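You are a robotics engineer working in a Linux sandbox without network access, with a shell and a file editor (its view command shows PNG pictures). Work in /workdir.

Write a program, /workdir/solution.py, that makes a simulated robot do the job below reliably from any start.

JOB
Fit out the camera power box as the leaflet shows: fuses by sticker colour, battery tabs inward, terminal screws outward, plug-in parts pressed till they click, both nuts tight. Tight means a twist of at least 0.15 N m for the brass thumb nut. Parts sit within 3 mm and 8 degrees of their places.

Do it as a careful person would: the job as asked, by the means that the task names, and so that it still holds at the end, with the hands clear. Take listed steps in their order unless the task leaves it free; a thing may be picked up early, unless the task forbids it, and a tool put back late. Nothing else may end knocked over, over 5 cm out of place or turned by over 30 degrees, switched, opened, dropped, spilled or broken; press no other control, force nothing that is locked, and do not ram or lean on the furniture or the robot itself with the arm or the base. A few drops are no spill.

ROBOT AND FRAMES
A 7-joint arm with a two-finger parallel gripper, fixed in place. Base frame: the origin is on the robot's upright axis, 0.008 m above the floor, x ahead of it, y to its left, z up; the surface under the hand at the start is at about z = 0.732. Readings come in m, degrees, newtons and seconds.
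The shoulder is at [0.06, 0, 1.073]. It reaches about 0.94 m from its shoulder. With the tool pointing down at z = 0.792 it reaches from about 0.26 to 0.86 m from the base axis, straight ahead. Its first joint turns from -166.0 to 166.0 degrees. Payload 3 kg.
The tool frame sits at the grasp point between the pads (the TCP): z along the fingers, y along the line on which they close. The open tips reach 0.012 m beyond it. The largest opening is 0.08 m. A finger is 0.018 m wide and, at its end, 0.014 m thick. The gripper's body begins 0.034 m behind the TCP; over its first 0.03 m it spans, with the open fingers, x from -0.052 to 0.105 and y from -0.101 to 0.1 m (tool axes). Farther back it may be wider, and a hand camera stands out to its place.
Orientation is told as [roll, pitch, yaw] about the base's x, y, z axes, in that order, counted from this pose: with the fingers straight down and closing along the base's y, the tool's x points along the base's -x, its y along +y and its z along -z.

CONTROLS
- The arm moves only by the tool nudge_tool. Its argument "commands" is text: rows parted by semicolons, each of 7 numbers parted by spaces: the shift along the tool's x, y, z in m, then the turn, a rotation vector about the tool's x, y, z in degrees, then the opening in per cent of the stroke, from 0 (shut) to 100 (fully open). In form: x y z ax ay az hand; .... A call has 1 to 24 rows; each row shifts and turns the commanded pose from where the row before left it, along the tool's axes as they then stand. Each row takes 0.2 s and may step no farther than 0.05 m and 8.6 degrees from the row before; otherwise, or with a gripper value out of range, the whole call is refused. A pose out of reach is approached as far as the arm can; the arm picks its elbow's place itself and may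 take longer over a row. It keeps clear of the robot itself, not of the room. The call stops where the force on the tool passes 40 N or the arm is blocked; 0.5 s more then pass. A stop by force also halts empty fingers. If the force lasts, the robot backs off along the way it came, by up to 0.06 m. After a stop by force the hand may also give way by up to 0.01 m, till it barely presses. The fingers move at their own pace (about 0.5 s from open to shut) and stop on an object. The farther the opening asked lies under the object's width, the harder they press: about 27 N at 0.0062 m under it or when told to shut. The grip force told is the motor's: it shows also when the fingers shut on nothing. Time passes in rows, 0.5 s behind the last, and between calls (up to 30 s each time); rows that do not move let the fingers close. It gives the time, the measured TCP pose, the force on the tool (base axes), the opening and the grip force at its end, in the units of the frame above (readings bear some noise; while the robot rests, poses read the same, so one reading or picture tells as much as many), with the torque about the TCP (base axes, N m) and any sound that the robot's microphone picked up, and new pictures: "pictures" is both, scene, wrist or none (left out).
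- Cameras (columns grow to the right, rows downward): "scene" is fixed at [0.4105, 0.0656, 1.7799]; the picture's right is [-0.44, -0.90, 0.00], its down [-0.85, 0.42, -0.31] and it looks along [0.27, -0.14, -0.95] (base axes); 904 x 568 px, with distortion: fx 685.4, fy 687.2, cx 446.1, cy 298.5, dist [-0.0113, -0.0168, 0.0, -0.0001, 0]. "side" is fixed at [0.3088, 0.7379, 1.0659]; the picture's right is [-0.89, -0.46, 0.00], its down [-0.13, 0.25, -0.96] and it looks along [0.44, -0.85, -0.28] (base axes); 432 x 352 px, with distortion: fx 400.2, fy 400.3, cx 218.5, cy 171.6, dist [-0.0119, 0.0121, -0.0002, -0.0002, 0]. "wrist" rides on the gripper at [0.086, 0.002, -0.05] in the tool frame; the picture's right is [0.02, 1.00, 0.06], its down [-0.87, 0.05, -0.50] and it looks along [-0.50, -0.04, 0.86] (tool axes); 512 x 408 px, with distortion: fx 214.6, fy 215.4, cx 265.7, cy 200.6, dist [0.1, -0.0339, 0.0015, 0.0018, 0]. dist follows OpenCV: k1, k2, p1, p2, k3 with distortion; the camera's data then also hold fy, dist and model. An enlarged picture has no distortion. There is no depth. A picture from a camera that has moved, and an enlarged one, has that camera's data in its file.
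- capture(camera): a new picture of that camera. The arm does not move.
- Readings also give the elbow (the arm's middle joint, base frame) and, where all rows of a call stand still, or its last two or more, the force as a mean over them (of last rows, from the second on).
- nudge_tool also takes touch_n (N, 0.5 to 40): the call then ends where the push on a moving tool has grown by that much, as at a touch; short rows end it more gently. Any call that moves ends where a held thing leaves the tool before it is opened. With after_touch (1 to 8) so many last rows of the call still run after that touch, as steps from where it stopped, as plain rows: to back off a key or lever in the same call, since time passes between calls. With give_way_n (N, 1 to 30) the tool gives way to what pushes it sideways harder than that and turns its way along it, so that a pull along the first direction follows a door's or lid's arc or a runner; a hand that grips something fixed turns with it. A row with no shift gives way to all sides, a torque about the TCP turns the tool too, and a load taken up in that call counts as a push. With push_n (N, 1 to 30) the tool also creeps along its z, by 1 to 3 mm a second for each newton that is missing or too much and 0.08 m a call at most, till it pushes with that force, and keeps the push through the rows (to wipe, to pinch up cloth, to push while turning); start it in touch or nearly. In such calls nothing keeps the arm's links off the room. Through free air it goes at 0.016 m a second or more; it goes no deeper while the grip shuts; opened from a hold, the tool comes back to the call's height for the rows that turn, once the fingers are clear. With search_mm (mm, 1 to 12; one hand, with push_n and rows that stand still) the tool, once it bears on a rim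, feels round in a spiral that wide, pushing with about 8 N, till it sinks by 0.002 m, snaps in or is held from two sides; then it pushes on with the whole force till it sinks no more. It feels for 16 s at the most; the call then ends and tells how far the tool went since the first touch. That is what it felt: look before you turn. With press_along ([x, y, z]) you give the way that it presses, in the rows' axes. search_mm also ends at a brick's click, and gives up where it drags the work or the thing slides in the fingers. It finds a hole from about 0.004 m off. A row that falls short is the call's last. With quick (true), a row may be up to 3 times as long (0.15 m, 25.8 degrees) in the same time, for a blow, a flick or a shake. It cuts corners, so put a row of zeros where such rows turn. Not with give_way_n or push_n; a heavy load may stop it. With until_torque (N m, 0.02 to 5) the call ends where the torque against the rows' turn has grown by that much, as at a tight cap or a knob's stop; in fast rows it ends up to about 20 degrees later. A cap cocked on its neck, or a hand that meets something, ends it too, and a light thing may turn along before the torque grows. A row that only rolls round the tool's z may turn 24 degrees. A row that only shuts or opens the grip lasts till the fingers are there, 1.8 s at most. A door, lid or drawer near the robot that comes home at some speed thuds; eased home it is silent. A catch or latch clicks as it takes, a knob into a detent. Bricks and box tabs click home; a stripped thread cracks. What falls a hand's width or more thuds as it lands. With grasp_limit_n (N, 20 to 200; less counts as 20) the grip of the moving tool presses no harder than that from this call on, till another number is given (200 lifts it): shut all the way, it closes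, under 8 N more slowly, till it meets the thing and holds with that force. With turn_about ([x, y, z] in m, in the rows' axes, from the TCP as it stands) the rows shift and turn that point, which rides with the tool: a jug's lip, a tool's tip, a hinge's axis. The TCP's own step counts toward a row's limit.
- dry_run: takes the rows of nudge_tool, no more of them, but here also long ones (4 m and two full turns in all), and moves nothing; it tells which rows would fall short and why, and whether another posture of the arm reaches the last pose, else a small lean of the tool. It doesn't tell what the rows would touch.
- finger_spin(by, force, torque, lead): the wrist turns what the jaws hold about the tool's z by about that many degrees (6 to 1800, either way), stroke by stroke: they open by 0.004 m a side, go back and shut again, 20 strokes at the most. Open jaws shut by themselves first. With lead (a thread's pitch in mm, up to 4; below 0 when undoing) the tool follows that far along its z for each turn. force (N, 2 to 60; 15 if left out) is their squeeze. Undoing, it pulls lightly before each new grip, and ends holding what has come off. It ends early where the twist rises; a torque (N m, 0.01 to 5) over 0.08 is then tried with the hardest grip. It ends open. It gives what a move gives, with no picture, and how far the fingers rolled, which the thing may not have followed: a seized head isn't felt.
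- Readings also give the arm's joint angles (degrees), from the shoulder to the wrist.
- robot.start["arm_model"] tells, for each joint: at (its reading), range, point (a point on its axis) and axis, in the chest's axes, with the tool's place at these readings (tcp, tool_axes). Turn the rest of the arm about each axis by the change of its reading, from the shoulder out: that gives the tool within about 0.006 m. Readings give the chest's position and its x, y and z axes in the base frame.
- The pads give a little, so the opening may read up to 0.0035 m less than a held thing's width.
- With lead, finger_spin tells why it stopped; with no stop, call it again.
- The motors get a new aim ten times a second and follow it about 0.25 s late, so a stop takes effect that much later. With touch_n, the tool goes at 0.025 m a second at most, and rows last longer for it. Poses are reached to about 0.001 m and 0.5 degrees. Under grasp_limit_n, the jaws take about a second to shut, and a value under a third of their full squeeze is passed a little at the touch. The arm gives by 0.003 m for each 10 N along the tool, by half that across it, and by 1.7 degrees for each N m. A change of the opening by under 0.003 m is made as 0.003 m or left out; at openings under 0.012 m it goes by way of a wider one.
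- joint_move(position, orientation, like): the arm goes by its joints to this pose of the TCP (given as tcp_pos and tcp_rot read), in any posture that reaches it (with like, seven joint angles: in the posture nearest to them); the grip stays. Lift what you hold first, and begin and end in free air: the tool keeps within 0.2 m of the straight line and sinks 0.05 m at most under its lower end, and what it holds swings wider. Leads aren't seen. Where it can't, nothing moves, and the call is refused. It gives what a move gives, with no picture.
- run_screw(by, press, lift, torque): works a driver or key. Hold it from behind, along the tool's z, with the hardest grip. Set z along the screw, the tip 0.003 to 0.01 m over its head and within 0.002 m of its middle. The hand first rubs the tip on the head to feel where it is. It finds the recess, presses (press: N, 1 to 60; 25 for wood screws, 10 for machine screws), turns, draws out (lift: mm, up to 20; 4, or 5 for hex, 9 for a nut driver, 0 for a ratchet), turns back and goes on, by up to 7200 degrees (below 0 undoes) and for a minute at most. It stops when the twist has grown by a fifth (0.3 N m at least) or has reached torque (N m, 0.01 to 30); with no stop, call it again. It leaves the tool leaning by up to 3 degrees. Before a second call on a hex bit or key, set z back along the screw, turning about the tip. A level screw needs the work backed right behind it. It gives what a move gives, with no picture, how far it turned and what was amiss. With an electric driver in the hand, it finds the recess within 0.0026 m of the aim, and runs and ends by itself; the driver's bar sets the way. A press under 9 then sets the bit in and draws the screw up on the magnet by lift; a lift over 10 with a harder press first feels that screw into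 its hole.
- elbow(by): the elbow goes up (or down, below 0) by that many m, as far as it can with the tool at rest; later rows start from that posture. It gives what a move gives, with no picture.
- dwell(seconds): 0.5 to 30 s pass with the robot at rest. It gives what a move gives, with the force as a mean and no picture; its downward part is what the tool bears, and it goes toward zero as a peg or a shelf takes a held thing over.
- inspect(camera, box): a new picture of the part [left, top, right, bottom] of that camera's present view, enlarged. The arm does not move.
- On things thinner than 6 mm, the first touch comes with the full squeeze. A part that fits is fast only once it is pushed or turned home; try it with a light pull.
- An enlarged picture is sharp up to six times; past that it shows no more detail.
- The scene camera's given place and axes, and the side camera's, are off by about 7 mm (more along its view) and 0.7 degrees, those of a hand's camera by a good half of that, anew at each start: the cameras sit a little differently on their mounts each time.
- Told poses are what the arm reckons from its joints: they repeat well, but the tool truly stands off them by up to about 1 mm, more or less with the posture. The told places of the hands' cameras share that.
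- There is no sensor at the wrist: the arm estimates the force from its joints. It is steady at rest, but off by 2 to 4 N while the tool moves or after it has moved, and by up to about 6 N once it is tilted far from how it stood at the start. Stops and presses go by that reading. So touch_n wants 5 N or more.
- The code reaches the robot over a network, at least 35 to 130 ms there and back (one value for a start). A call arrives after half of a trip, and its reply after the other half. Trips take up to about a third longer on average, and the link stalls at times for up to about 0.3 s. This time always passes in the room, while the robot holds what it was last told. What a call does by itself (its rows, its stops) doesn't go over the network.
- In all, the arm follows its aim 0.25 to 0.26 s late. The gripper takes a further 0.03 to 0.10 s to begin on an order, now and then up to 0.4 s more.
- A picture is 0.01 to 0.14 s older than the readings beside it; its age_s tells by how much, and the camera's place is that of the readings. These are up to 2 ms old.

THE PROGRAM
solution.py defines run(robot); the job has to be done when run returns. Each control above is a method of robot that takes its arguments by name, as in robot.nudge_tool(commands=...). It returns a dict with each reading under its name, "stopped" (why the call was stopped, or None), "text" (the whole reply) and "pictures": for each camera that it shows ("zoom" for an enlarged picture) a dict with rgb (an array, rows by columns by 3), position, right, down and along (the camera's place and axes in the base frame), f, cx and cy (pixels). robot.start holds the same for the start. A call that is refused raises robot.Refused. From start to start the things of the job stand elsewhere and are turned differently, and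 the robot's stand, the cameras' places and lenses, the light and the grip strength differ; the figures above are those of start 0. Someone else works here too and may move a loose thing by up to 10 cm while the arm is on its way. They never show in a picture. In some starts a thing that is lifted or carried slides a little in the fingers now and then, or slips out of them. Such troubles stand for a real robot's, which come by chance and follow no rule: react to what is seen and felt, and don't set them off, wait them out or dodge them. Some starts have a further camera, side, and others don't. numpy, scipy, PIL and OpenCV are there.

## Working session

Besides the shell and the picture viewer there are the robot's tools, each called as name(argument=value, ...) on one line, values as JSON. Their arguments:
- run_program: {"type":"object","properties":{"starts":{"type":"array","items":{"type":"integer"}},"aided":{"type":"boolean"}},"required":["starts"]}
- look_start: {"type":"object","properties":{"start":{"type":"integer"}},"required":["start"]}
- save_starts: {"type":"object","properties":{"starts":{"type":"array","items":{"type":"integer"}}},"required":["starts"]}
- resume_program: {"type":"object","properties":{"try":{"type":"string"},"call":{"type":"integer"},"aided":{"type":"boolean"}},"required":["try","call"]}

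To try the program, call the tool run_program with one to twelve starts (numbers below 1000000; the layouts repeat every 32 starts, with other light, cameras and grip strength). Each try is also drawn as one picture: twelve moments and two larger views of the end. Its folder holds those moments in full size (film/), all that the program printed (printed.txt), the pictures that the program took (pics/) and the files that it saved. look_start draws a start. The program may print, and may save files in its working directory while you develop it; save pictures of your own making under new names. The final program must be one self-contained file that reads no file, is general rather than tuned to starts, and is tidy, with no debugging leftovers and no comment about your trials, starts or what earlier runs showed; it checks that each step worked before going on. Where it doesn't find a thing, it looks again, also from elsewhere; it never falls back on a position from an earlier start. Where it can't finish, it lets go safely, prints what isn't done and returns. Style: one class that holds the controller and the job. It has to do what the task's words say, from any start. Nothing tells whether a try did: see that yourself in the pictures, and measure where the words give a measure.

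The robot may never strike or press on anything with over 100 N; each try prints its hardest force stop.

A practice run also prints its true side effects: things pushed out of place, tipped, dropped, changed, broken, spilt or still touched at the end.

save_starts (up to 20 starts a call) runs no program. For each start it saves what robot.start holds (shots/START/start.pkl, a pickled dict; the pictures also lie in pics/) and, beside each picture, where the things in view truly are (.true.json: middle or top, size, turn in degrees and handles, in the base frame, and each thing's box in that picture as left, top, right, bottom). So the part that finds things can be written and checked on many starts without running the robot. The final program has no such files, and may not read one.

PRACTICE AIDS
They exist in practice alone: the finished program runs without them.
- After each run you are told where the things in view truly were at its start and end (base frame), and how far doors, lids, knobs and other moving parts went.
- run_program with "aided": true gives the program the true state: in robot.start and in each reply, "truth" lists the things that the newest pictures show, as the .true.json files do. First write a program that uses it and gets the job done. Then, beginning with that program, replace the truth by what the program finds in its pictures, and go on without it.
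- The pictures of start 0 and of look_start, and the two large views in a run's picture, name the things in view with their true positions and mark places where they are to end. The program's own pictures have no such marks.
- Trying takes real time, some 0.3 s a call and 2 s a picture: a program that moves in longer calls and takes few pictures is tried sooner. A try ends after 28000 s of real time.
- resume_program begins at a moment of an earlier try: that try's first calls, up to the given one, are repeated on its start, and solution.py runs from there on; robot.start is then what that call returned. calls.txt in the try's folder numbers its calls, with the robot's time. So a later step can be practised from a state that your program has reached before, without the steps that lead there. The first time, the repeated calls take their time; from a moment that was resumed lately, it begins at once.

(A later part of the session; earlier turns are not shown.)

run_program(starts=[16,18,19,21])

```text
start 16: the program ran to its end; ended at 3044 s after 1661 calls; force stops 8, the hardest at 48 N; side effects: none; picture: runs/043_start16/film.png
truly, at the start (base frame, m): stand-by battery middle [0.862, 0.224, 0.766], turned 83.0 degrees; battery strap middle [0.782, 0.158, 0.753], turned 140.0 degrees; orange fuse middle [0.477, 0.603, 0.744], turned 103.0 degrees; terminal block middle [0.311, 0.55, 0.749], turned 146.0 degrees; purple fuse middle [0.338, 0.69, 0.744], turned -14.0 degrees; terminal block middle [0.411, 0.473, 0.749], turned 62.0 degrees; red fuse middle [0.39, 0.619, 0.744], turned -165.0 degrees; terminal block middle [0.285, 0.604, 0.749], turned 18.0 degrees; red fuse middle [0.461, 0.632, 0.744], turned -168.0 degrees; terminal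 block middle [0.354, 0.541, 0.749], turned -51.0 degrees; orange fuse middle [0.504, 0.616, 0.744], turned 116.0 degrees; terminal block middle [0.441, 0.539, 0.749], turned 3.0 degrees; purple fuse middle [0.382, 0.761, 0.734], turned -48.0 degrees; terminal block middle [0.339, 0.45, 0.739], turned 161.0 degrees; relay middle [0.795, 0.256, 0.755], turned 51.0 degrees; supply module middle [0.584, 0.684, 0.756], turned 135.0 degrees
truly, at the end (base frame, m): stand-by battery middle [0.687, 0.374, 0.77], turned -48.0 degrees; battery strap middle [0.688, 0.374, 0.798], turned 132.0 degrees; orange fuse middle [0.596, 0.369, 0.767], turned -48.0 degrees; terminal block middle [0.288, 0.522, 0.749], turned 148.0 degrees; purple fuse middle [0.53, 0.442, 0.767], turned -48.0 degrees; terminal block middle [0.392, 0.449, 0.749], turned 65.0 degrees; red fuse middle [0.574, 0.393, 0.767], turned -48.0 degrees; terminal block middle [0.259, 0.575, 0.749], turned 21.0 degrees; red fuse middle [0.552, 0.418, 0.767], turned -48.0 degrees; terminal block middle [0.332, 0.514, 0.749], turned -48.0 degrees; orange fuse middle [0.508, 0.466, 0.767], turned -48.0 degrees; terminal block middle [0.419, 0.516, 0.749], turned 6.0 degrees; purple fuse middle [0.406, 0.807, 0.734], turned -52.0 degrees; terminal block middle [0.324, 0.439, 0.739], turned 134.0 degrees; relay middle [0.644, 0.283, 0.768], turned 132.0 degrees; supply module middle [0.585, 0.487, 0.76], turned 132.0 degrees
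Trying again: the fingers did not take the purple fuse
Trying again: no way was found to take the purple fuse
Trying again: no way was found to take the purple fuse
Trying again: no way was found to take the purple fuse
Trying again: no way was found to take the purple fuse
Trying again: no way was found to take the purple fuse
Trying again: no way was found to take the purple fuse
Trying again: no way was found to take the purple fuse
Trying again: no way was found to take the purple fuse
Trying again: no way was found to take the purple fuse
Trying again: no way was found to take the purple fuse
Trying again: no way was found to take the purple fuse
Trying again: no way was found to take the purple fuse
Trying again: no way was found to take the purple fuse
Trying again: no way was found to take the purple fuse
Trying again: no way was found to take the purple fuse
Trying again: no way was found to take the purple fuse
Trying again: no way was found to take the purple fuse
Trying again: no way was found to take the purple fuse
Trying again: no way was found to take the purple fuse
Trying again: no way was found to take the purple fuse
Trying again: no way was found to take the purple fuse
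Trying again: no way was found to take the purple fuse
Trying again: no way was found to take the purple fuse
Trying again: no way was found to take the purple fuse
Trying again: no way was found to take the purple fuse
Trying again: no way was found to take the purple fuse
Trying again: no way was found to take the purple fuse
Trying again: no way was found to take the purple fuse
Trying again: no way was found to take the purple fuse
Trying again: no way was found to take the purple fuse
Trying again: no way was found to take the purple fuse
Trying again: no way was found to take the purple fuse
Not done: purple fuse, terminal, terminal, terminal, terminal, terminal, terminal, sliding the mat back.

start 18: the program ran to its end; ended at 2465 s after 1231 calls; force stops 9, the hardest at 49 N; side effects: none; picture: runs/043_start18/film.png
truly, at the start (base frame, m): stand-by battery middle [0.793, 0.304, 0.774], turned 81.0 degrees; battery strap middle [0.73, 0.232, 0.76], turned -45.0 degrees; orange fuse middle [0.408, 0.654, 0.751], turned -4.0 degrees; terminal block middle [0.261, 0.489, 0.746], turned 164.0 degrees; purple fuse middle [0.3, 0.65, 0.751], turned 46.0 degrees; terminal block middle [0.243, 0.69, 0.756], turned 153.0 degrees; red fuse middle [0.327, 0.72, 0.751], turned 83.0 degrees; terminal block middle [0.317, 0.593, 0.756], turned -136.0 degrees; red fuse middle [0.404, 0.583, 0.759], turned -45.0 degrees; terminal block middle [0.258, 0.575, 0.756], turned -39.0 degrees; orange fuse middle [0.353, 0.634, 0.759], turned -45.0 degrees; terminal block middle [0.208, 0.718, 0.747], turned 4.0 degrees; purple fuse middle [0.352, 0.68, 0.751], turned 21.0 degrees; terminal block middle [0.288, 0.518, 0.756], turned 160.0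 degrees; relay middle [0.688, 0.324, 0.762], turned -157.0 degrees; supply module middle [0.461, 0.764, 0.763], turned -38.0 degrees
truly, at the end (base frame, m): stand-by battery middle [0.628, 0.435, 0.778], turned -43.0 degrees; battery strap middle [0.629, 0.436, 0.807], turned -43.0 degrees; orange fuse middle [0.535, 0.423, 0.775], turned -43.0 degrees; terminal block middle [0.53, 0.369, 0.775], turned -43.0 degrees; purple fuse middle [0.559, 0.401, 0.775], turned -43.0 degrees; terminal block middle [0.482, 0.415, 0.775], turned -43.0 degrees; red fuse middle [0.511, 0.446, 0.775], turned -43.0 degrees; terminal block middle [0.409, 0.483, 0.775], turned -43.0 degrees; red fuse middle [0.486, 0.468, 0.775], turned -43.0 degrees; terminal block middle [0.506, 0.392, 0.775], turned -43.0 degrees; orange fuse middle [0.438, 0.514, 0.775], turned -43.0 degrees; terminal block middle [0.457, 0.437, 0.775], turned -43.0 degrees; purple fuse middle [0.462, 0.491, 0.775], turned -43.0 degrees; terminal block middle [0.433, 0.46, 0.775], turned -43.0 degrees; relay middle [0.592, 0.339, 0.776], turned 137.0 degrees; supply module middle [0.514, 0.542, 0.767], turned -43.0 degrees
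Trying again: the fingers did not take the supply
Trying again: the nut slipped out of the fingers
Not done: sliding the mat back.

start 19: the program ran to its end; ended at 2751 s after 1371 calls; force stops 8, the hardest at 50 N; side effects: none; picture: runs/043_start19/film.png
truly, at the start (base frame, m): stand-by battery middle [0.866, 0.27, 0.776], turned 81.0 degrees; battery strap middle [0.818, 0.198, 0.763], turned -32.0 degrees; orange fuse middle [0.448, 0.632, 0.753], turned 111.0 degrees; terminal block middle [0.361, 0.522, 0.758], turned 89.0 degrees; purple fuse middle [0.402, 0.74, 0.753], turned 1.0 degrees; terminal block middle [0.368, 0.555, 0.758], turned -167.0 degrees; red fuse middle [0.474, 0.61, 0.753], turned -139.0 degrees; terminal block middle [0.263, 0.613, 0.758], turned -173.0 degrees; red fuse middle [0.493, 0.534, 0.753], turned -180.0 degrees; terminal block middle [0.382, 0.609, 0.758], turned -134.0 degrees; orange fuse middle [0.339, 0.685, 0.753], turned -81.0 degrees; terminal block middle [0.306, 0.613, 0.758], turned -165.0 degrees; purple fuse middle [0.497, 0.637, 0.753], turned -161.0 degrees; terminal block middle [0.411, 0.488, 0.758], turned 7.0 degrees; relay middle [0.692, 0.216, 0.765], turned 28.0 degrees; supply module middle [0.555, 0.676, 0.766], turned 139.0 degrees
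truly, at the end (base frame, m): stand-by battery middle [0.723, 0.411, 0.78], turned -44.0 degrees; battery strap middle [0.723, 0.411, 0.809], turned -44.0 degrees; orange fuse middle [0.534, 0.493, 0.777], turned -44.0 degrees; terminal block middle [0.528, 0.439, 0.777], turned -44.0 degrees; purple fuse middle [0.558, 0.47, 0.777], turned -44.0 degrees; terminal block middle [0.599, 0.37, 0.777], turned -44.0 degrees; red fuse middle [0.581, 0.447, 0.778], turned -44.0 degrees; terminal block middle [0.623, 0.347, 0.777], turned -45.0 degrees; red fuse middle [0.605, 0.423, 0.778], turned -44.0 degrees; terminal block middle [0.552, 0.416, 0.777], turned -45.0 degrees; orange fuse middle [0.629, 0.401, 0.777], turned -44.0 degrees; terminal block middle [0.575, 0.393, 0.777], turned -45.0 degrees; purple fuse middle [0.653, 0.377, 0.777], turned -44.0 degrees; terminal block middle [0.504, 0.462, 0.777], turned -44.0 degrees; relay middle [0.684, 0.316, 0.778], turned -44.0 degrees; supply module middle [0.61, 0.52, 0.77], turned 136.0 degrees
Trying again: the fuse did not go into the holder
Trying again: the fuse did not go into the holder
The power box is fitted out.

start 21: the program ran to its end; ended at 1856 s after 926 calls; force stops 0; side effects: none; picture: runs/043_start21/film.png
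truly, at the start (base frame, m): stand-by battery middle [0.716, -0.312, 0.771], turned 174.0 degrees; battery strap middle [0.609, -0.257, 0.758], turned 98.0 degrees; orange fuse middle [0.669, 0.287, 0.757], turned -94.0 degrees; terminal block middle [0.488, 0.227, 0.744], turned 65.0 degrees; purple fuse middle [0.673, 0.431, 0.74], turned -141.0 degrees; terminal block middle [0.621, 0.187, 0.754], turned 89.0 degrees; red fuse middle [0.664, 0.219, 0.757], turned -94.0 degrees; terminal block middle [0.602, 0.406, 0.744], turned 117.0 degrees; red fuse middle [0.661, 0.185, 0.757], turned -94.0 degrees; terminal block middle [0.546, 0.308, 0.754], turned -35.0 degrees; orange fuse middle [0.666, 0.253, 0.757], turned -94.0 degrees; terminal block middle [0.578, 0.285, 0.754], turned -1.0 degrees; purple fuse middle [0.704, 0.338, 0.749], turned -15.0 degrees; terminal block middle [0.636, 0.304, 0.754], turned -62.0 degrees; relay middle [0.569, -0.307, 0.76], turned -64.0 degrees; supply module middle [0.788, 0.195, 0.76], turned 115.0 degrees
truly, at the end (base frame, m): stand-by battery middle [0.708, -0.071, 0.774], turned -94.0 degrees; battery strap middle [0.709, -0.072, 0.802], turned 86.0 degrees; orange fuse middle [0.654, 0.116, 0.772], turned -95.0 degrees; terminal block middle [0.608, 0.057, 0.771], turned -94.0 degrees; purple fuse middle [0.642, -0.041, 0.772], turned -94.0 degrees; terminal block middle [0.613, 0.119, 0.771], turned -94.0 degrees; red fuse middle [0.649, 0.053, 0.772], turned -94.0 degrees; terminal block middle [0.601, -0.038, 0.771], turned -95.0 degrees; red fuse middle [0.647, 0.022, 0.772], turned -95.0 degrees; terminal block middle [0.606, 0.025, 0.771], turned -95.0 degrees; orange fuse middle [0.644, -0.009, 0.772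], turned -95.0 degrees; terminal block middle [0.611, 0.088, 0.771], turned -94.0 degrees; purple fuse middle [0.652, 0.085, 0.772], turned -95.0 degrees; terminal block middle [0.604, -0.006, 0.771], turned -95.0 degrees; relay middle [0.616, -0.101, 0.774], turned -4.0 degrees; supply module middle [0.719, 0.077, 0.764], turned 85.0 degrees
Trying again: the purple fuse slipped out of the fingers
Trying again: the terminal slipped out of the fingers
Trying again: the fingers did not take the terminal
The power box is fitted out.
```

```bash
cd /workdir; for s in 16 18 19; do echo == $s; grep -n -E "SLIDE|!!|offsets" runs/043_start$s/log.txt | cut -c1-220 | uniq -f2 | head -60; done
```

```text
== 16
38:203 SLIDE [-209.  195.    1.] -40
40:215   offsets [42.3 12.4] force 16
166:730 !! Trying again: the fingers did not take the purple fuse
185:804 !! Trying again: no way was found to take the purple fuse
344:1454 SLIDE [-209.    2.    0.] 32.34646234172966
347:1463   offsets [42.2 12.3] force 5
352:1483 SLIDE [-209.    2.    0.] 32.222595939475966
355:1493   offsets [42.3 12.6] force 3
360:1513 SLIDE [-209.    2.    0.] 32.28515212061688
363:1525   offsets [38.9 11.4] force 3
367:1541 SLIDE [-209.    2.    0.] 28.864543239787828
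370:1550   offsets [39.  11.4] force 6
374:1568 SLIDE [-209.    2.    0.] 29.015334673999234
377:1577   offsets [34.3  9.9] force 5
381:1595 SLIDE [-209.    1.    0.] 24.34101466185775
384:1605   offsets [34.3  9.8] force 5
388:1623 SLIDE [-209.    1.    0.] 24.345807707700786
391:1632   offsets [34.4 10. ] force 6
395:1650 SLIDE [-209.    1.    0.] 24.39163294646628
398:1660   offsets [34.2 10.2] force 4
399:1661 !! Not done: purple fuse, terminal, terminal, terminal, terminal, terminal, terminal, sliding the mat back.
== 18
25:132 SLIDE [-250.  196.   -1.] -40
27:144   offsets [37.6 10.8] force 15
38:195 !! Trying again: the fingers did not take the supply
78:343 !! Trying again: the nut slipped out of the fingers
258:1033 SLIDE [-205.    2.   -0.] 27.588850007625304
261:1042   offsets [37.5 10.4] force 4
265:1060 SLIDE [-205.    1.   -0.] 27.496774317624457
268:1069   offsets [37.3 10.4] force 5
272:1087 SLIDE [-205.    1.   -0.] 27.331697786979085
275:1096   offsets [31.1  8.6] force 4
279:1114 SLIDE [-205.    1.   -0.] 21.14478597923184
282:1123   offsets [31.2  8.8] force 5
286:1141 SLIDE [-205.    1.   -0.] 21.239238036179582
289:1152   offsets [31.1  8.8] force 4
293:1168 SLIDE [-205.    1.   -0.] 21.087222005387197
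296:1177   offsets [31.2  8.8] force 6
300:1193 SLIDE [-205.    1.   -0.] 21.23940934845561
303:1202   offsets [25.1  7.1] force 6
307:1218 SLIDE [-205.    1.   -0.] 15.086136579696493
310:1230   offsets [25.2  7.3] force 3
311:1231 !! Not done: sliding the mat back.
== 19
36:188 SLIDE [112.  95.  15.] -40
38:200   offsets [41.2 12.4] force 15
115:546 !! Trying again: the fuse did not go into the holder
266:1158 SLIDE [-205.    0.    0.] 31.156573609933353
269:1170   offsets [41.1 12.4] force 4
273:1188 SLIDE [-205.    0.    0.] 31.096111268033688
276:1197   offsets [35.6 10.6] force 4
280:1217 SLIDE [-205.    0.    0.] 25.585147609717325
283:1229   offsets [35.7 10.3] force 5
287:1249 SLIDE [-205.   -0.    0.] 25.723301105472927
290:1258   offsets [35.9 10.4] force 3
294:1276 SLIDE [-205.   -0.    0.] 25.858570778629748
297:1285   offsets [31.4  8.9] force 3
301:1305 SLIDE [-205.   -0.    0.] 21.36230992322489
304:1314   offsets [27.5  7.6] force 4
308:1334 SLIDE [-206.   -0.    0.] 17.478356542044953
311:1343   offsets [27.3  7.9] force 4
315:1361 SLIDE [-206.   -0.    0.] 17.28010317980157
318:1370   offsets [21.7  6. ] force 4
319:1371 !! The power box is fitted out.
```

View /workdir/runs/043_start16/film.png

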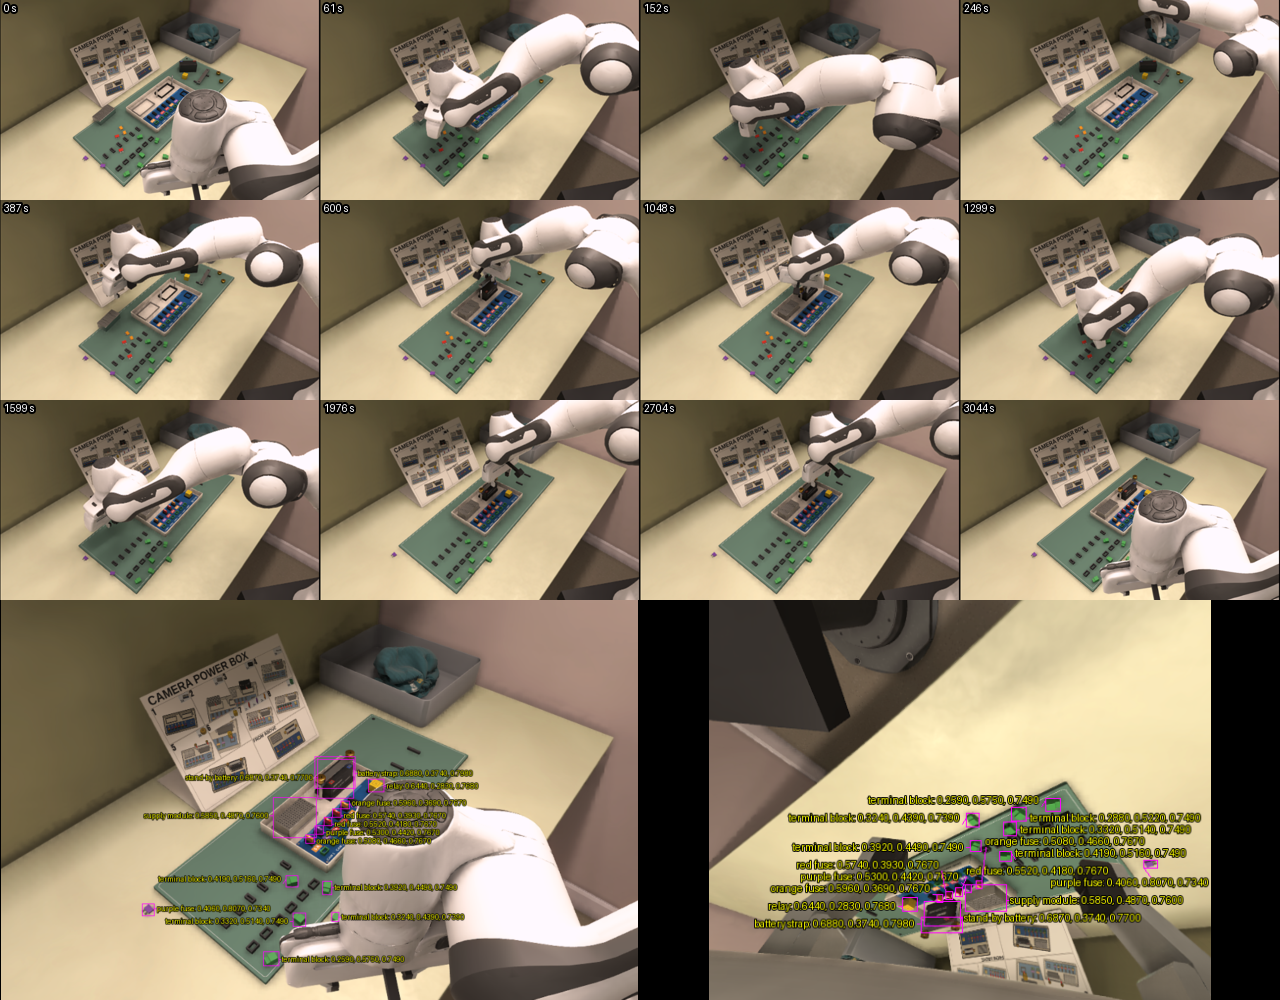

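```bash
cd /workdir && cat s/20_box.py; cat s/x_debug.py
```

```text
    # -------------------------------------------------------------------------- the box

    def in_box(self, x, y, z):
        return apply(self.box, np.stack(np.broadcast_arrays(x, y, z), -1) * self.scale)

    def on_site(self, blocks):
        return moved(self.box, scaled(blocks, self.scale))

    @staticmethod
    def board_in(view, height):
        red, green, blue = cv2.split(cv2.GaussianBlur(view.rgb.astype(np.float32), (0, 0), 1))
        mask = ((blue > 1.6 * red + 10) & (blue > 1.15 * green)).astype(np.uint8)
        mask = cv2.morphologyEx(mask, cv2.MORPH_CLOSE, np.ones((5, 5), np.uint8))
        found = [b for b in blobs(view, mask, height) if 5000 < b.area < 45000 and norm(b.centre[:2]) < 900]
        return max(found, key=lambda b: b.area, default=None)

    def stickers_in(self, view, height):
        mask = np.any([self.colour_mask(view, colour) for colour in ('amber', 'red', 'purple')], 0)
        return [b.centre for b in blobs(view, mask, height) if b.whole and 150 < b.area < 520 and b.sides[1] < 33]

    def note_cast(self, view):
        """Take the light's colour cast from the mat, which is the greenest large thing round the box."""
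        logs = np.log(cv2.blur(view.rgb, (5, 5))[::4, ::4].reshape(-1, 3) + 8.0)
        greenest = np.argsort(logs @ (1, -2, 1))
        mat = np.median(logs[greenest[len(logs) // 20:len(logs) // 4]], 0)
        self.cast = (mat - mat[1] - MAT_COLOUR).astype(np.float32)

    def sticker_row(self, view, board):
        """The two ends of the row of stickers on the board, or None."""
        found = np.array([s for s in self.stickers_in(view, board.centre[2])
                          if cv2.pointPolygonTest(board.hull, (s[0], s[1]), True) > 15])
        for first, last in itertools.combinations(found, 2):
            if np.sum(norm(np.linspace(first, last, 6)[:, None] - found).min(1) < 4) >= 5:
                return sorted((first, last), key=lambda end: -norm(end - board.centre))
        return None

    def find_box(self):
        """Sweep the table for the blue board and take the box's rough pose from the six stickers on it."""
        height = 760.0
        ahead = float(np.clip(bearing(self.tool[:3, 3] - SHOULDER), -30, 45))
        for turn in (0, 35, -35, 70, -70, 15, -15):
            point = SHOULDER * X + rot(Z * (ahead + turn)) @ X * 560 + Z * height
            self.travel(self.viewpoint(point, 340, tool_axes(ahead + turn), forward=28))
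            board = self.board_in(self.photograph(point, 900), height)
            for tilt in (0, -12, 10) if board else ():
                self.travel(self.viewpoint(board.centre, 290, tool_axes(bearing(board.centre - SHOULDER), tilt), 0, 28))
                view = self.photograph(board.centre, 430)
                board = self.board_in(view, height) or board
                self.note_cast(view)
                ends = self.sticker_row(view, board)
                if ends and board.whole:
                    self.box = pose(np.mean(ends, 0), rot(Z * bearing(ends[1] - ends[0])))
                    return view
        raise RuntimeError('the box was not found')

    def adjust(self, sightings):
        """Fit the box's pose, its scale and the camera's seat to (view, box points, pixels, normals)."""
        def errors(values):
            self.box, self.scale = pose(values[:3], rot(Z * values[3])), values[4] / 100
            self.mount_error = pose(values[5:8], rot(values[8:]))
            found = [(values[4:] - (97, 0, 0, 0, 0, 0, 0)) / (6, 8, 8, 10, 0.8, 0.8, 0.8)]
            for view, points, pixels, normals in sightings:
                view.eye = view.told @ self.mount_error
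                found.append(np.sum((project(view, self.in_box(*points.T)) - pixels) * normals, -1))
            return np.concatenate(found)

        guess = np.r_[self.box[:3, 3], bearing(self.box[:3, 0]), self.scale * 100,
                      self.mount_error[:3, 3], rotvec(self.mount_error)]
        left = errors(least_squares(errors, guess, loss='soft_l1', f_scale=0.5).x)
        self.mat = self.mat_home = self.box
        self.fixtures, self.keep_out = self.on_site(join([mat_blocks(), box_blocks()])), self.on_site(keep_out_blocks())
        return np.median(np.abs(left))

    def sticker_sightings(self, view):
        centres = self.in_box(COLUMNS, 0, 0)
        for sticker in self.stickers_in(view, self.box[2, 3]):
            column = np.argmin(norm(centres - sticker))
            if norm(centres[column] - sticker) < 15:
                yield view, np.array([X * COLUMNS[column]] * 2), project(view, sticker), np.eye(2)

    def measure_box(self):
        """Look at the board from all round, to place the box and to learn how the camera sits on the hand."""
        views = [self.find_box()]
        sightings = list(self.sticker_sightings(views[0]))
        self.adjust(sightings)
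        for yaw, tilt, roll, distance, sideways, forward in (
                (-80, 0, 0, 200, 22, 12), (-40, -10, 0, 320, -22, 38), (0, 0, -15, 230, 20, 38), (0, 25, 0, 160, 0, 20),
                (0, 0, 15, 230, -20, 4), (45, 0, 0, 320, 22, 4), (90, 0, 0, 180, -22, 25), (170, 0, 0, 200, 0, 10),
                (170, 30, 0, 280, 15, 35)):
            point, axes = self.in_box(20, 0, 0), tool_axes(bearing(self.box[:3, 3] - SHOULDER) + yaw, tilt, roll)
            target = self.viewpoint(point, distance, axes, sideways, forward)
            if reachable(target) and self.headroom(shifted(target, [-20 * Z, 5 * Z])).min() > 11:
                self.travel(target)
                views.append(self.photograph(point, 320))
                sightings += self.sticker_sightings(views[-1])
                self.adjust(sightings)
        edges = board_edges()
        for tolerance in (5, 4, 3, 2.5, 2.5):
            sightings = []
            for view in views:
                match = match_edges(view, self.box[None], edges * [[self.scale], [1], [1], [1]])
                good = (match.weight[0] > 0) & (match.distance[0] < tolerance)
                good &= ~hidden(self.in_box(*edges[:, 0].T) + 0.8 * Z, view.eye[:3, 3], join([self.fixtures, view.fingers]))
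                sightings.append((view, edges[good, 0], match.target[0, good], match.normal[0, good]))
            error = self.adjust(sightings)
        if error > 0.6:
            raise RuntimeError('the pictures of the box do not agree')
        self.kinds = kit(self.scale)
        self.read_colours(views[0])

    def track_box(self, with_mat=False):
        """See where the box stands now. It slides on the mat, unless it was the mat that was moved."""
        views, edges = self.look_at(self.in_box(20, 0, 0), 220, 340), board_edges() * [[self.scale], [1], [1], [1]]
        if not views:
            return
        for view in views:
            covers = join([self.obstacles(), view.fingers])
            edges = edges[~hidden(apply(self.box, edges[:, 0]) + 0.8 * Z, view.eye[:3, 3], covers)]
        offsets = np.arange(-24, 25, 6) if with_mat else (-6, 0, 6)
        frames = np.array([self.box @ pose((x, y, 0), rot(Z * yaw)) for x in offsets for y in offsets for yaw in (-3, 0, 3)])
        frames = refine(views, frames, edges, (12, 8, 5, 3, 2, 2), np.eye(6)[:, [0, 1, 5]])
        scores = edge_support(views, frames, edges, tolerance=2.5)
        if scores.max() > 0.5:
            self.note_slide(frames[scores.argmax()] @ inv(self.box), with_mat)

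    def on_mat(self, part):
        return corners(part.blocks)[:, 2].min() > self.in_box(0, 0, MAT - 4)[2]

    def note_slide(self, motion, with_mat):
        """Carry along all that moves with the box, or with the box and the mat."""
        self.box, self.mat = motion @ self.box, motion @ self.mat if with_mat else self.mat
        self.fixtures = join([moved(self.mat, scaled(mat_blocks(), self.scale)), self.on_site(box_blocks())])
        for step in self.steps:
            step.seat = motion @ step.seat
        for part in self.parts:
            if part.fitted or with_mat and self.on_mat(part):
                part.frame, part.blocks = motion @ part.frame, moved(motion, part.blocks)

    def read_colours(self, view):
        """Take the light's colour cast from the mat in front of the box, then read the stickers."""
        pixels = project(view, self.in_box(np.linspace(-100, 170, 60), np.array([[-75], [-85], [-95]]), MAT))
        mat = np.log(np.median(sample(view.rgb, pixels), (0, 1)) + 8)
        self.cast = (mat - mat[1] - MAT_COLOUR).astype(np.float32)
        vars(view).pop('masks', None)
        fuses = [kind for kind in self.kinds.values() if kind.shape == 'fuse']
        self.stickers = []
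        for x in COLUMNS:
            pixels = project(view, self.in_box(x + np.linspace(-10, 10, 11), np.linspace(-5, 5, 7)[:, None], 0))
            self.stickers.append(max(fuses, key=lambda kind: sample(self.colour_mask(view, kind.colour), pixels).sum()))



import pickle, time, re, traceback
np.set_printoptions(precision=1, suppress=True, linewidth=200)
_log=open('log.txt','w')
NAME={'terminal':'terminal block','battery':'stand-by battery','strap':'battery strap','supply':'supply module'}
class Spy:
    def __init__(s,r): s.r=r; s.start=r.start; s.Refused=r.Refused; s.truth=[]; s.n=0; s.t=0
    def __getattr__(s,n):
        def f(**k):
            d=getattr(s.r,n)(**k); s.n+=1; s.t=d.get('time_s',s.t)
            if n=='inspect': s.truth=d.get('truth') or []
            for l in d['text'].split('\n'):
                if n!='inspect' and l.split(':')[0] not in ('mean force','time_s','tcp_pos','tcp_rot','force','torque','finger_gap','gripper_force','joint angles','elbow','chest position','chest axes','stops so far') and 'joints allow' not in l and 'as much as was asked' not in l and n not in('elbow','finger_spin'): log('    >>',l[:170])
            if n=='finger_spin': log('    spin',k['by'],re.findall(r'rolled: (\S+)',d['text']),[l[:60] for l in d['text'].split('\n') if 'stopped' in l or 'heard' in l])
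            return d
        return f
SPY=None
def log(*a): _print('%d'%SPY.n,*a,file=_log,flush=True)
_print=print
def print(*a): log('!!',*a); _print(*a)
class Debug(PowerBoxFitter):
    def b(j,p): return (apply(inv(j.box),p)/j.scale).round()
    def err(j,kind,frame):
        T=[t for t in SPY.truth if t['name']==NAME.get(kind.name,kind.name)]
        c=apply(frame,(kind.hull.max(0)+kind.hull.min(0))/2)
        if not T: return None
        t=min(T,key=lambda t:norm(np.array(t['centre'])*1000-c)); return np.array(t['centre'])*1000-c,t['yaw'],t['tilt']
    def dump(j,tag,**k):
        vs=[Record(**{a:b for a,b in v.__dict__.items() if a not in('tree','masks','points')}) for v in k.pop('views',[])]
        pickle.dump(dict(views=vs,box=j.box,mat=j.mat,mat_home=j.mat_home,scale=j.scale,me=j.mount_error,mount=j.mount,lens=j.lens if not vs else None,cast=j.cast,tool=j.tool,aim=j.aim,gap=j.gap,opening=j.opening,truth=SPY.truth,done=[s.done for s in j.steps],flags=[(s.clicked,s.tight) for s in j.steps],home=j.home,hj=j.home_joints,stickers=[s.name for s in j.stickers],parts=[(p.kind.name,p.frame,p.fitted,p.set_out) for p in j.parts],**k),open('%04d_%s.pkl'%(SPY.n,tag),'wb'))
    def locate(j,views,kind,point,hints=()):
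        r=super().locate(views,kind,point,hints); j.sc.append('%s %.2f'%(kind.name,r[1])); j.views=views; j.best=max(j.best,r[1]); return r
    def study(j,point,kinds,attempt=0,hints=()):
        j.sc=[]; j.views=[]; j.best=0; p=super().study(point,kinds,attempt,hints)
        if p: j.forget(p)
        if j.best<0.62: j.dump('study',views=j.views,point=point,kinds=[k.name for k in kinds],hints=hints)
        if p: j.parts.append(p)
        x=''
        if p:
            x='up %s'%p.frame[2,:3].round(2).tolist()
            if len(hints): x+=' moved %s %.0f'%((p.frame-hints[0])[:3,3]@j.box[:3,:3],norm(rotvec(inv(hints[0])@p.frame@p.kind.alike)).min())
            e=j.err(p.kind,p.frame)
            if e and norm(e[0])>2: x+=' TRUTH-OFF %s'%e[0]
        log('  study',j.b(point),*j.sc,x); return p
    def track_box(j,*A):
        global edge_support
        b=j.box; e0=edge_support
        def es(views,frames,*a,**k):
            s=e0(views,frames,*a,**k); d=inv(b)@frames[s.argmax()]; log('  BOX',d[:2,3].round(2).tolist(),rotvec(d)[2].round(2),'%.2f'%s.max()); return s
        edge_support=es
        try: super().track_box(*A)
        finally: edge_support=e0
    def slide_mat(j,point,d):
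        log('SLIDE',j.b(point),d); j.tr=[]
        try: super().slide_mat(point,d)
        finally: log('  offsets',j.mat_offsets()[1],'force %.0f'%max([0]+[norm(f) for z,f in j.tr])); j.tr=None
    def search(j,near):
        log('search'); super().search(near); log('search end, missing',[k.name for k in j.missing()])
    def advance(j,steps):
        j.dump('state'); super().advance(steps)
    def carry_out(j,part,m,step=None):
        f=lambda T:'t%.0f/r%.0f'%(np.degrees(np.arctan2(T[2,0],-T[2,2])),np.degrees(np.arcsin(T[2,1])))
        g=inv(m.hold)
        log('MOVE',part.kind.name,j.b(part.frame[:3,3]),'%s%s%s %s>%s c%s o%.0f,%.0f'%(m.goal,'*' if getattr(m,'askew',0) else '','' if step else ' PARK',f(m.tool),f(m.place@g),'xyz'[np.abs(g[:3,1]).argmax()],m.opening-getattr(m,'width',0),getattr(m,'release',0)-getattr(m,'width',0)),j.b(m.place[:3,3]),'t=%.0f'%SPY.t)
        return super().carry_out(part,m,step)
    def pick(j,part,m):
        try: super().pick(part,m)
        except RuntimeError: log('  gap %.1f for %.1f'%(j.gap,m.width),'short',(j.tool-m.tool)[:3,3]@j.box[:3,:3],j.force); j.dump('short',move=m); raise
    def plug_in(j,step,place):
        n=SPY.n; T=place@inv(j.held.frame); r=super().plug_in(step,place); log('  plug_in',r,step.clicked,'calls',SPY.n-n,(j.tool-T)[:3,3]@j.box[:3,:3],j.force); return r
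    def feel_in(j,place,entry,touch):
        n=SPY.n; T=place@inv(j.held.frame); r=super().feel_in(place,entry,touch); log('  feel_in',r,'calls',SPY.n-n,(j.tool-T)[:3,3]@j.box[:3,:3],j.force); return r
    def follow(j,*a,**k):
        r=super().follow(*a,**k)
        if getattr(j,'tr',None) is not None: j.tr.append((j.tool[2,3],j.force))
        return r
    def press(j,force,travel):
        j.tr=[]; z=j.tool[2,3]-travel+2; f=j.force
        try: r=super().press(force,travel); return r
        finally: log('  press',' '.join('%.1f:%.0f/%.0f'%(a-z,(b-f)[2],norm((b-f)[:2])) for a,b in j.tr)); j.tr=None
    def press_home(j,*a):
        log('  PRESS_HOME'); super().press_home(*a)
    def install(j,step,move):
        p=super().install(step,move); e=inv(step.seat)@p.frame@p.kind.alike
        log('  DONE' if step.done else '  NOT SEATED',p.kind.name,e[0,:3,3],norm(rotvec(e)).min().round(1)); return p
def run(robot):
    global SPY
    SPY=Spy(robot); j=Debug(SPY); t0=time.time(); c0=time.process_time()
    try: j.run()
    except Exception: log('!! CRASH',traceback.format_exc())
    j.dump('end'); log('END done',sum(s.done for s in j.steps),'scale %.3f'%j.scale,'sim %.0f real %.0f cpu %.0f'%(SPY.t,time.time()-t0,time.process_time()-c0))
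def restore(robot,f):
    global SPY
    SPY=Spy(robot); D=pickle.load(open(f,'rb')); SPY.n=int(f.split('/')[-1][:4])
    SPY.start=dict(robot.start,pictures={'wrist':D['lens']}); j=Debug(SPY)
    j.box,j.scale,j.mount_error,j.mount,j.cast=D['box'],D['scale'],D['me'],D['mount'],D['cast']
    j.kinds=kit(j.scale); j.stickers=[j.kinds[n] for n in D['stickers']]
    j.mat,j.mat_home=D.get('mat',j.box),D.get('mat_home',j.box); j.note_slide(np.eye(4),False); j.keep_out=moved(j.mat_home,scaled(keep_out_blocks(),j.scale))
    j.groups=j.list_steps(); j.steps=sum(j.groups,[])
    for s,d in zip(j.steps,D['done']): s.done=d
    for n,fr,fit,so in D['parts']: j.note(j.kinds[n],fr).__dict__.update(set_out=so,fitted=fit)
    j.aim,j.opening,j.home,j.unsure=D['aim'],D['opening'],D['home'],False
    j.home_joints=D.get('hj',[9.1,-28.7,.5,150.1,.3,58.6,9.4])
    for s,f in zip(j.steps,D['flags']): s.clicked,s.tight=f
    return j
```

```bash
cd /workdir && sed -n '30,50p;160,192p;340,366p' runs/043_start16/log.txt | cut -c1-220; grep -A14 -E "^ *1454" runs/043_start16/calls.txt | cut -c1-260
```

```text
171   study [-76. 181.   5.] battery 0.00 
177   study [-72. -95.   2.] battery 0.43 
181   study [-311.  -92.    5.] battery 0.23 
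187   study [-192. -133.   15.] battery 0.23 
191   study [-307. -138.    2.] battery 0.21 
199   study [346. 125.   2.] battery 0.67 up [0.0, -0.0, 1.0]
199 search end, missing []
203   BOX [0.1, 0.19] -0.03 0.78
203 SLIDE [-209.  195.    1.] -40
215   BOX [3.4, -4.57] 3.5 0.79
215   offsets [42.3 12.4] force 16
219   BOX [0.04, 0.02] -0.01 0.79
219 search
231   study [-196. -131.  -16.] terminal 0.77 up [-0.0, 1.0, -0.0]
243 search end, missing []
247   BOX [0.1, 0.16] 0.02 0.78
254   study [-210.  195.    1.] supply 0.69 up [-0.0, 0.0, 1.0] moved [0.5 0.9 0.1] 0
254 MOVE supply [-209.  196.    1.] table* t0/r13>t0/r0 cy o8,8 [ 330. -240.   -9.] t=392
276   study [ 329. -241.   -3.] supply 0.66 up [0.0, 0.0, 1.0] moved [ 0.9 -0.5 -6. ] 0
276 MOVE supply [ 330. -242.   -9.] seat t-0/r0>t0/r0 cy o8,5 [-48.  95.   4.] t=437
288     >> the tool went since the first touch: [-0.0015, -0.0017, -0.0026]
716   study [17. 21. 16.] red fuse 0.70 up [0.0, 0.0, 1.0] moved [-0.1  0.2  0.4] 0
716   DONE red fuse [0.1 0.2 1.2] 0.3
720   BOX [-0.17, -0.05] 0.02 0.78
725   study [-397.  142.  -21.] purple fuse 0.75 up [0.0, 1.0, 0.0] moved [-0.  -0.1 -0. ] 1
725 MOVE purple fuse [-397.  142.  -21.] table* t-26/r-0>t-26/r-0 cx o8,8 [ 240. -180.  -21.] t=1603
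730   gap 0.0 for 20.2 short [-0.1 -0.  -0.4] [ 0.2  1.3 -0.6]
730 !! Trying again: the fingers did not take the purple fuse
735   BOX [0.03, 0.17] 0.01 0.77
735 search
742   study [-397.  142.  -21.] purple fuse 0.00 
746   study [-412.  189.  -16.] purple fuse 0.64 up [0.0, 1.0, 0.0]
759 search end, missing []
763   BOX [-0.02, 0.01] -0.04 0.78
767   study [-379.    1.  -11.] purple fuse 0.66 up [-0.0, -1.0, -0.0] moved [-0.2  1.1 -0.1] 1
767 MOVE purple fuse [-379.    3.  -11.] holder t55/r0>t-35/r-0 cx o8,8 [-308.   26.    0.] t=1671
778   feel_in True calls 6 [-0.   0.   0.2] [ 1.   0.7 -0.8]
784   study [-308.   26.    1.] purple fuse 0.70 up [0.0, -0.0, 1.0] moved [-0.2 -0.1 -0.1] 1
784 MOVE purple fuse [-308.   26.    0.] seat t-0/r-0>t0/r-0 cy o8,8 [-51.  22.  16.] t=1704
793     >> the tool went since the first touch: [-0.0004, -0.0004, -0.0048]
793     >> heard: snap
793     >> stopped in row 4: it sank and bears again, or is held from two sides; the commanded pose is now the measured one
793   plug_in True True calls 4 [ 0.2 -0.2  1.2] [-0.1  0.  -1.6]
800   study [-51.  21.  17.] purple fuse 0.70 up [0.0, 0.0, 1.0] moved [-0.1 -0.   0.2] 0
800   DONE purple fuse [-0.2 -0.1  1.4] 0.2
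804   BOX [0.21, -0.03] -0.0 0.77
804 !! Trying again: no way was found to take the purple fuse
808   BOX [-0.15, 0.01] -0.02 0.77
808 search
820 search end, missing []
824   BOX [0.15, -0.05] 0.04 0.77
824 !! Trying again: no way was found to take the purple fuse
828   BOX [0.0, 0.07] 0.0 0.79
828 search
1438 !! Trying again: no way was found to take the purple fuse
1442   BOX [0.08, 0.08] 0.0 0.78
1442 search
1454 search end, missing []
1454 SLIDE [-209.    2.    0.] 32.34646234172966
1458     >> stopped in row 7: the force on the tool passed its limit at 45 N (the readings are from after the stop); the commanded pose is now the measured one
1463   BOX [-0.06, -0.1] -0.0 0.77
1463   offsets [42.2 12.3] force 5
1467   BOX [0.08, 0.31] -0.03 0.77
1467 search
1475   study [-196. -130.  -16.] terminal 0.78 up [-0.0, 1.0, -0.0]
1483 search end, missing []
1483 SLIDE [-209.    2.    0.] 32.222595939475966
1488     >> stopped in row 7: the force on the tool passed its limit at 45 N (the readings are from after the stop); the commanded pose is now the measured one
1493   BOX [-0.17, 0.58] -0.02 0.77
1493   offsets [42.3 12.6] force 3
1497   BOX [0.18, -0.23] 0.03 0.77
1497 search
1505   study [-196. -129.  -16.] terminal 0.77 up [-0.0, 1.0, 0.0]
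1513 search end, missing []
1513 SLIDE [-209.    2.    0.] 32.28515212061688
1520     >> stopped in row 8: the force on the tool passed its limit at 48 N (the readings are from after the stop); the commanded pose is now the measured one
1525   BOX [-0.43, 1.33] -0.26 0.76
1525   offsets [38.9 11.4] force 3
1529   BOX [0.09, 0.02] -0.03 0.77
1529 search
1541 search end, missing []
1454 2756.5 s inspect
1455 2759.6 s nudge_tool
1456 2761.2 s nudge_tool
1457 2762.8 s nudge_tool
1458 2764.6 s nudge_tool
1459 2765.6 s nudge_tool
1460 2768.2 s nudge_tool
1461 2768.3 s inspect
1462 2770.1 s nudge_tool
1463 2770.2 s inspect
1464 2773.0 s nudge_tool
1465 2773.1 s inspect
1466 2775.6 s nudge_tool
1467 2775.7 s inspect
1468 2778.3 s nudge_tool
```

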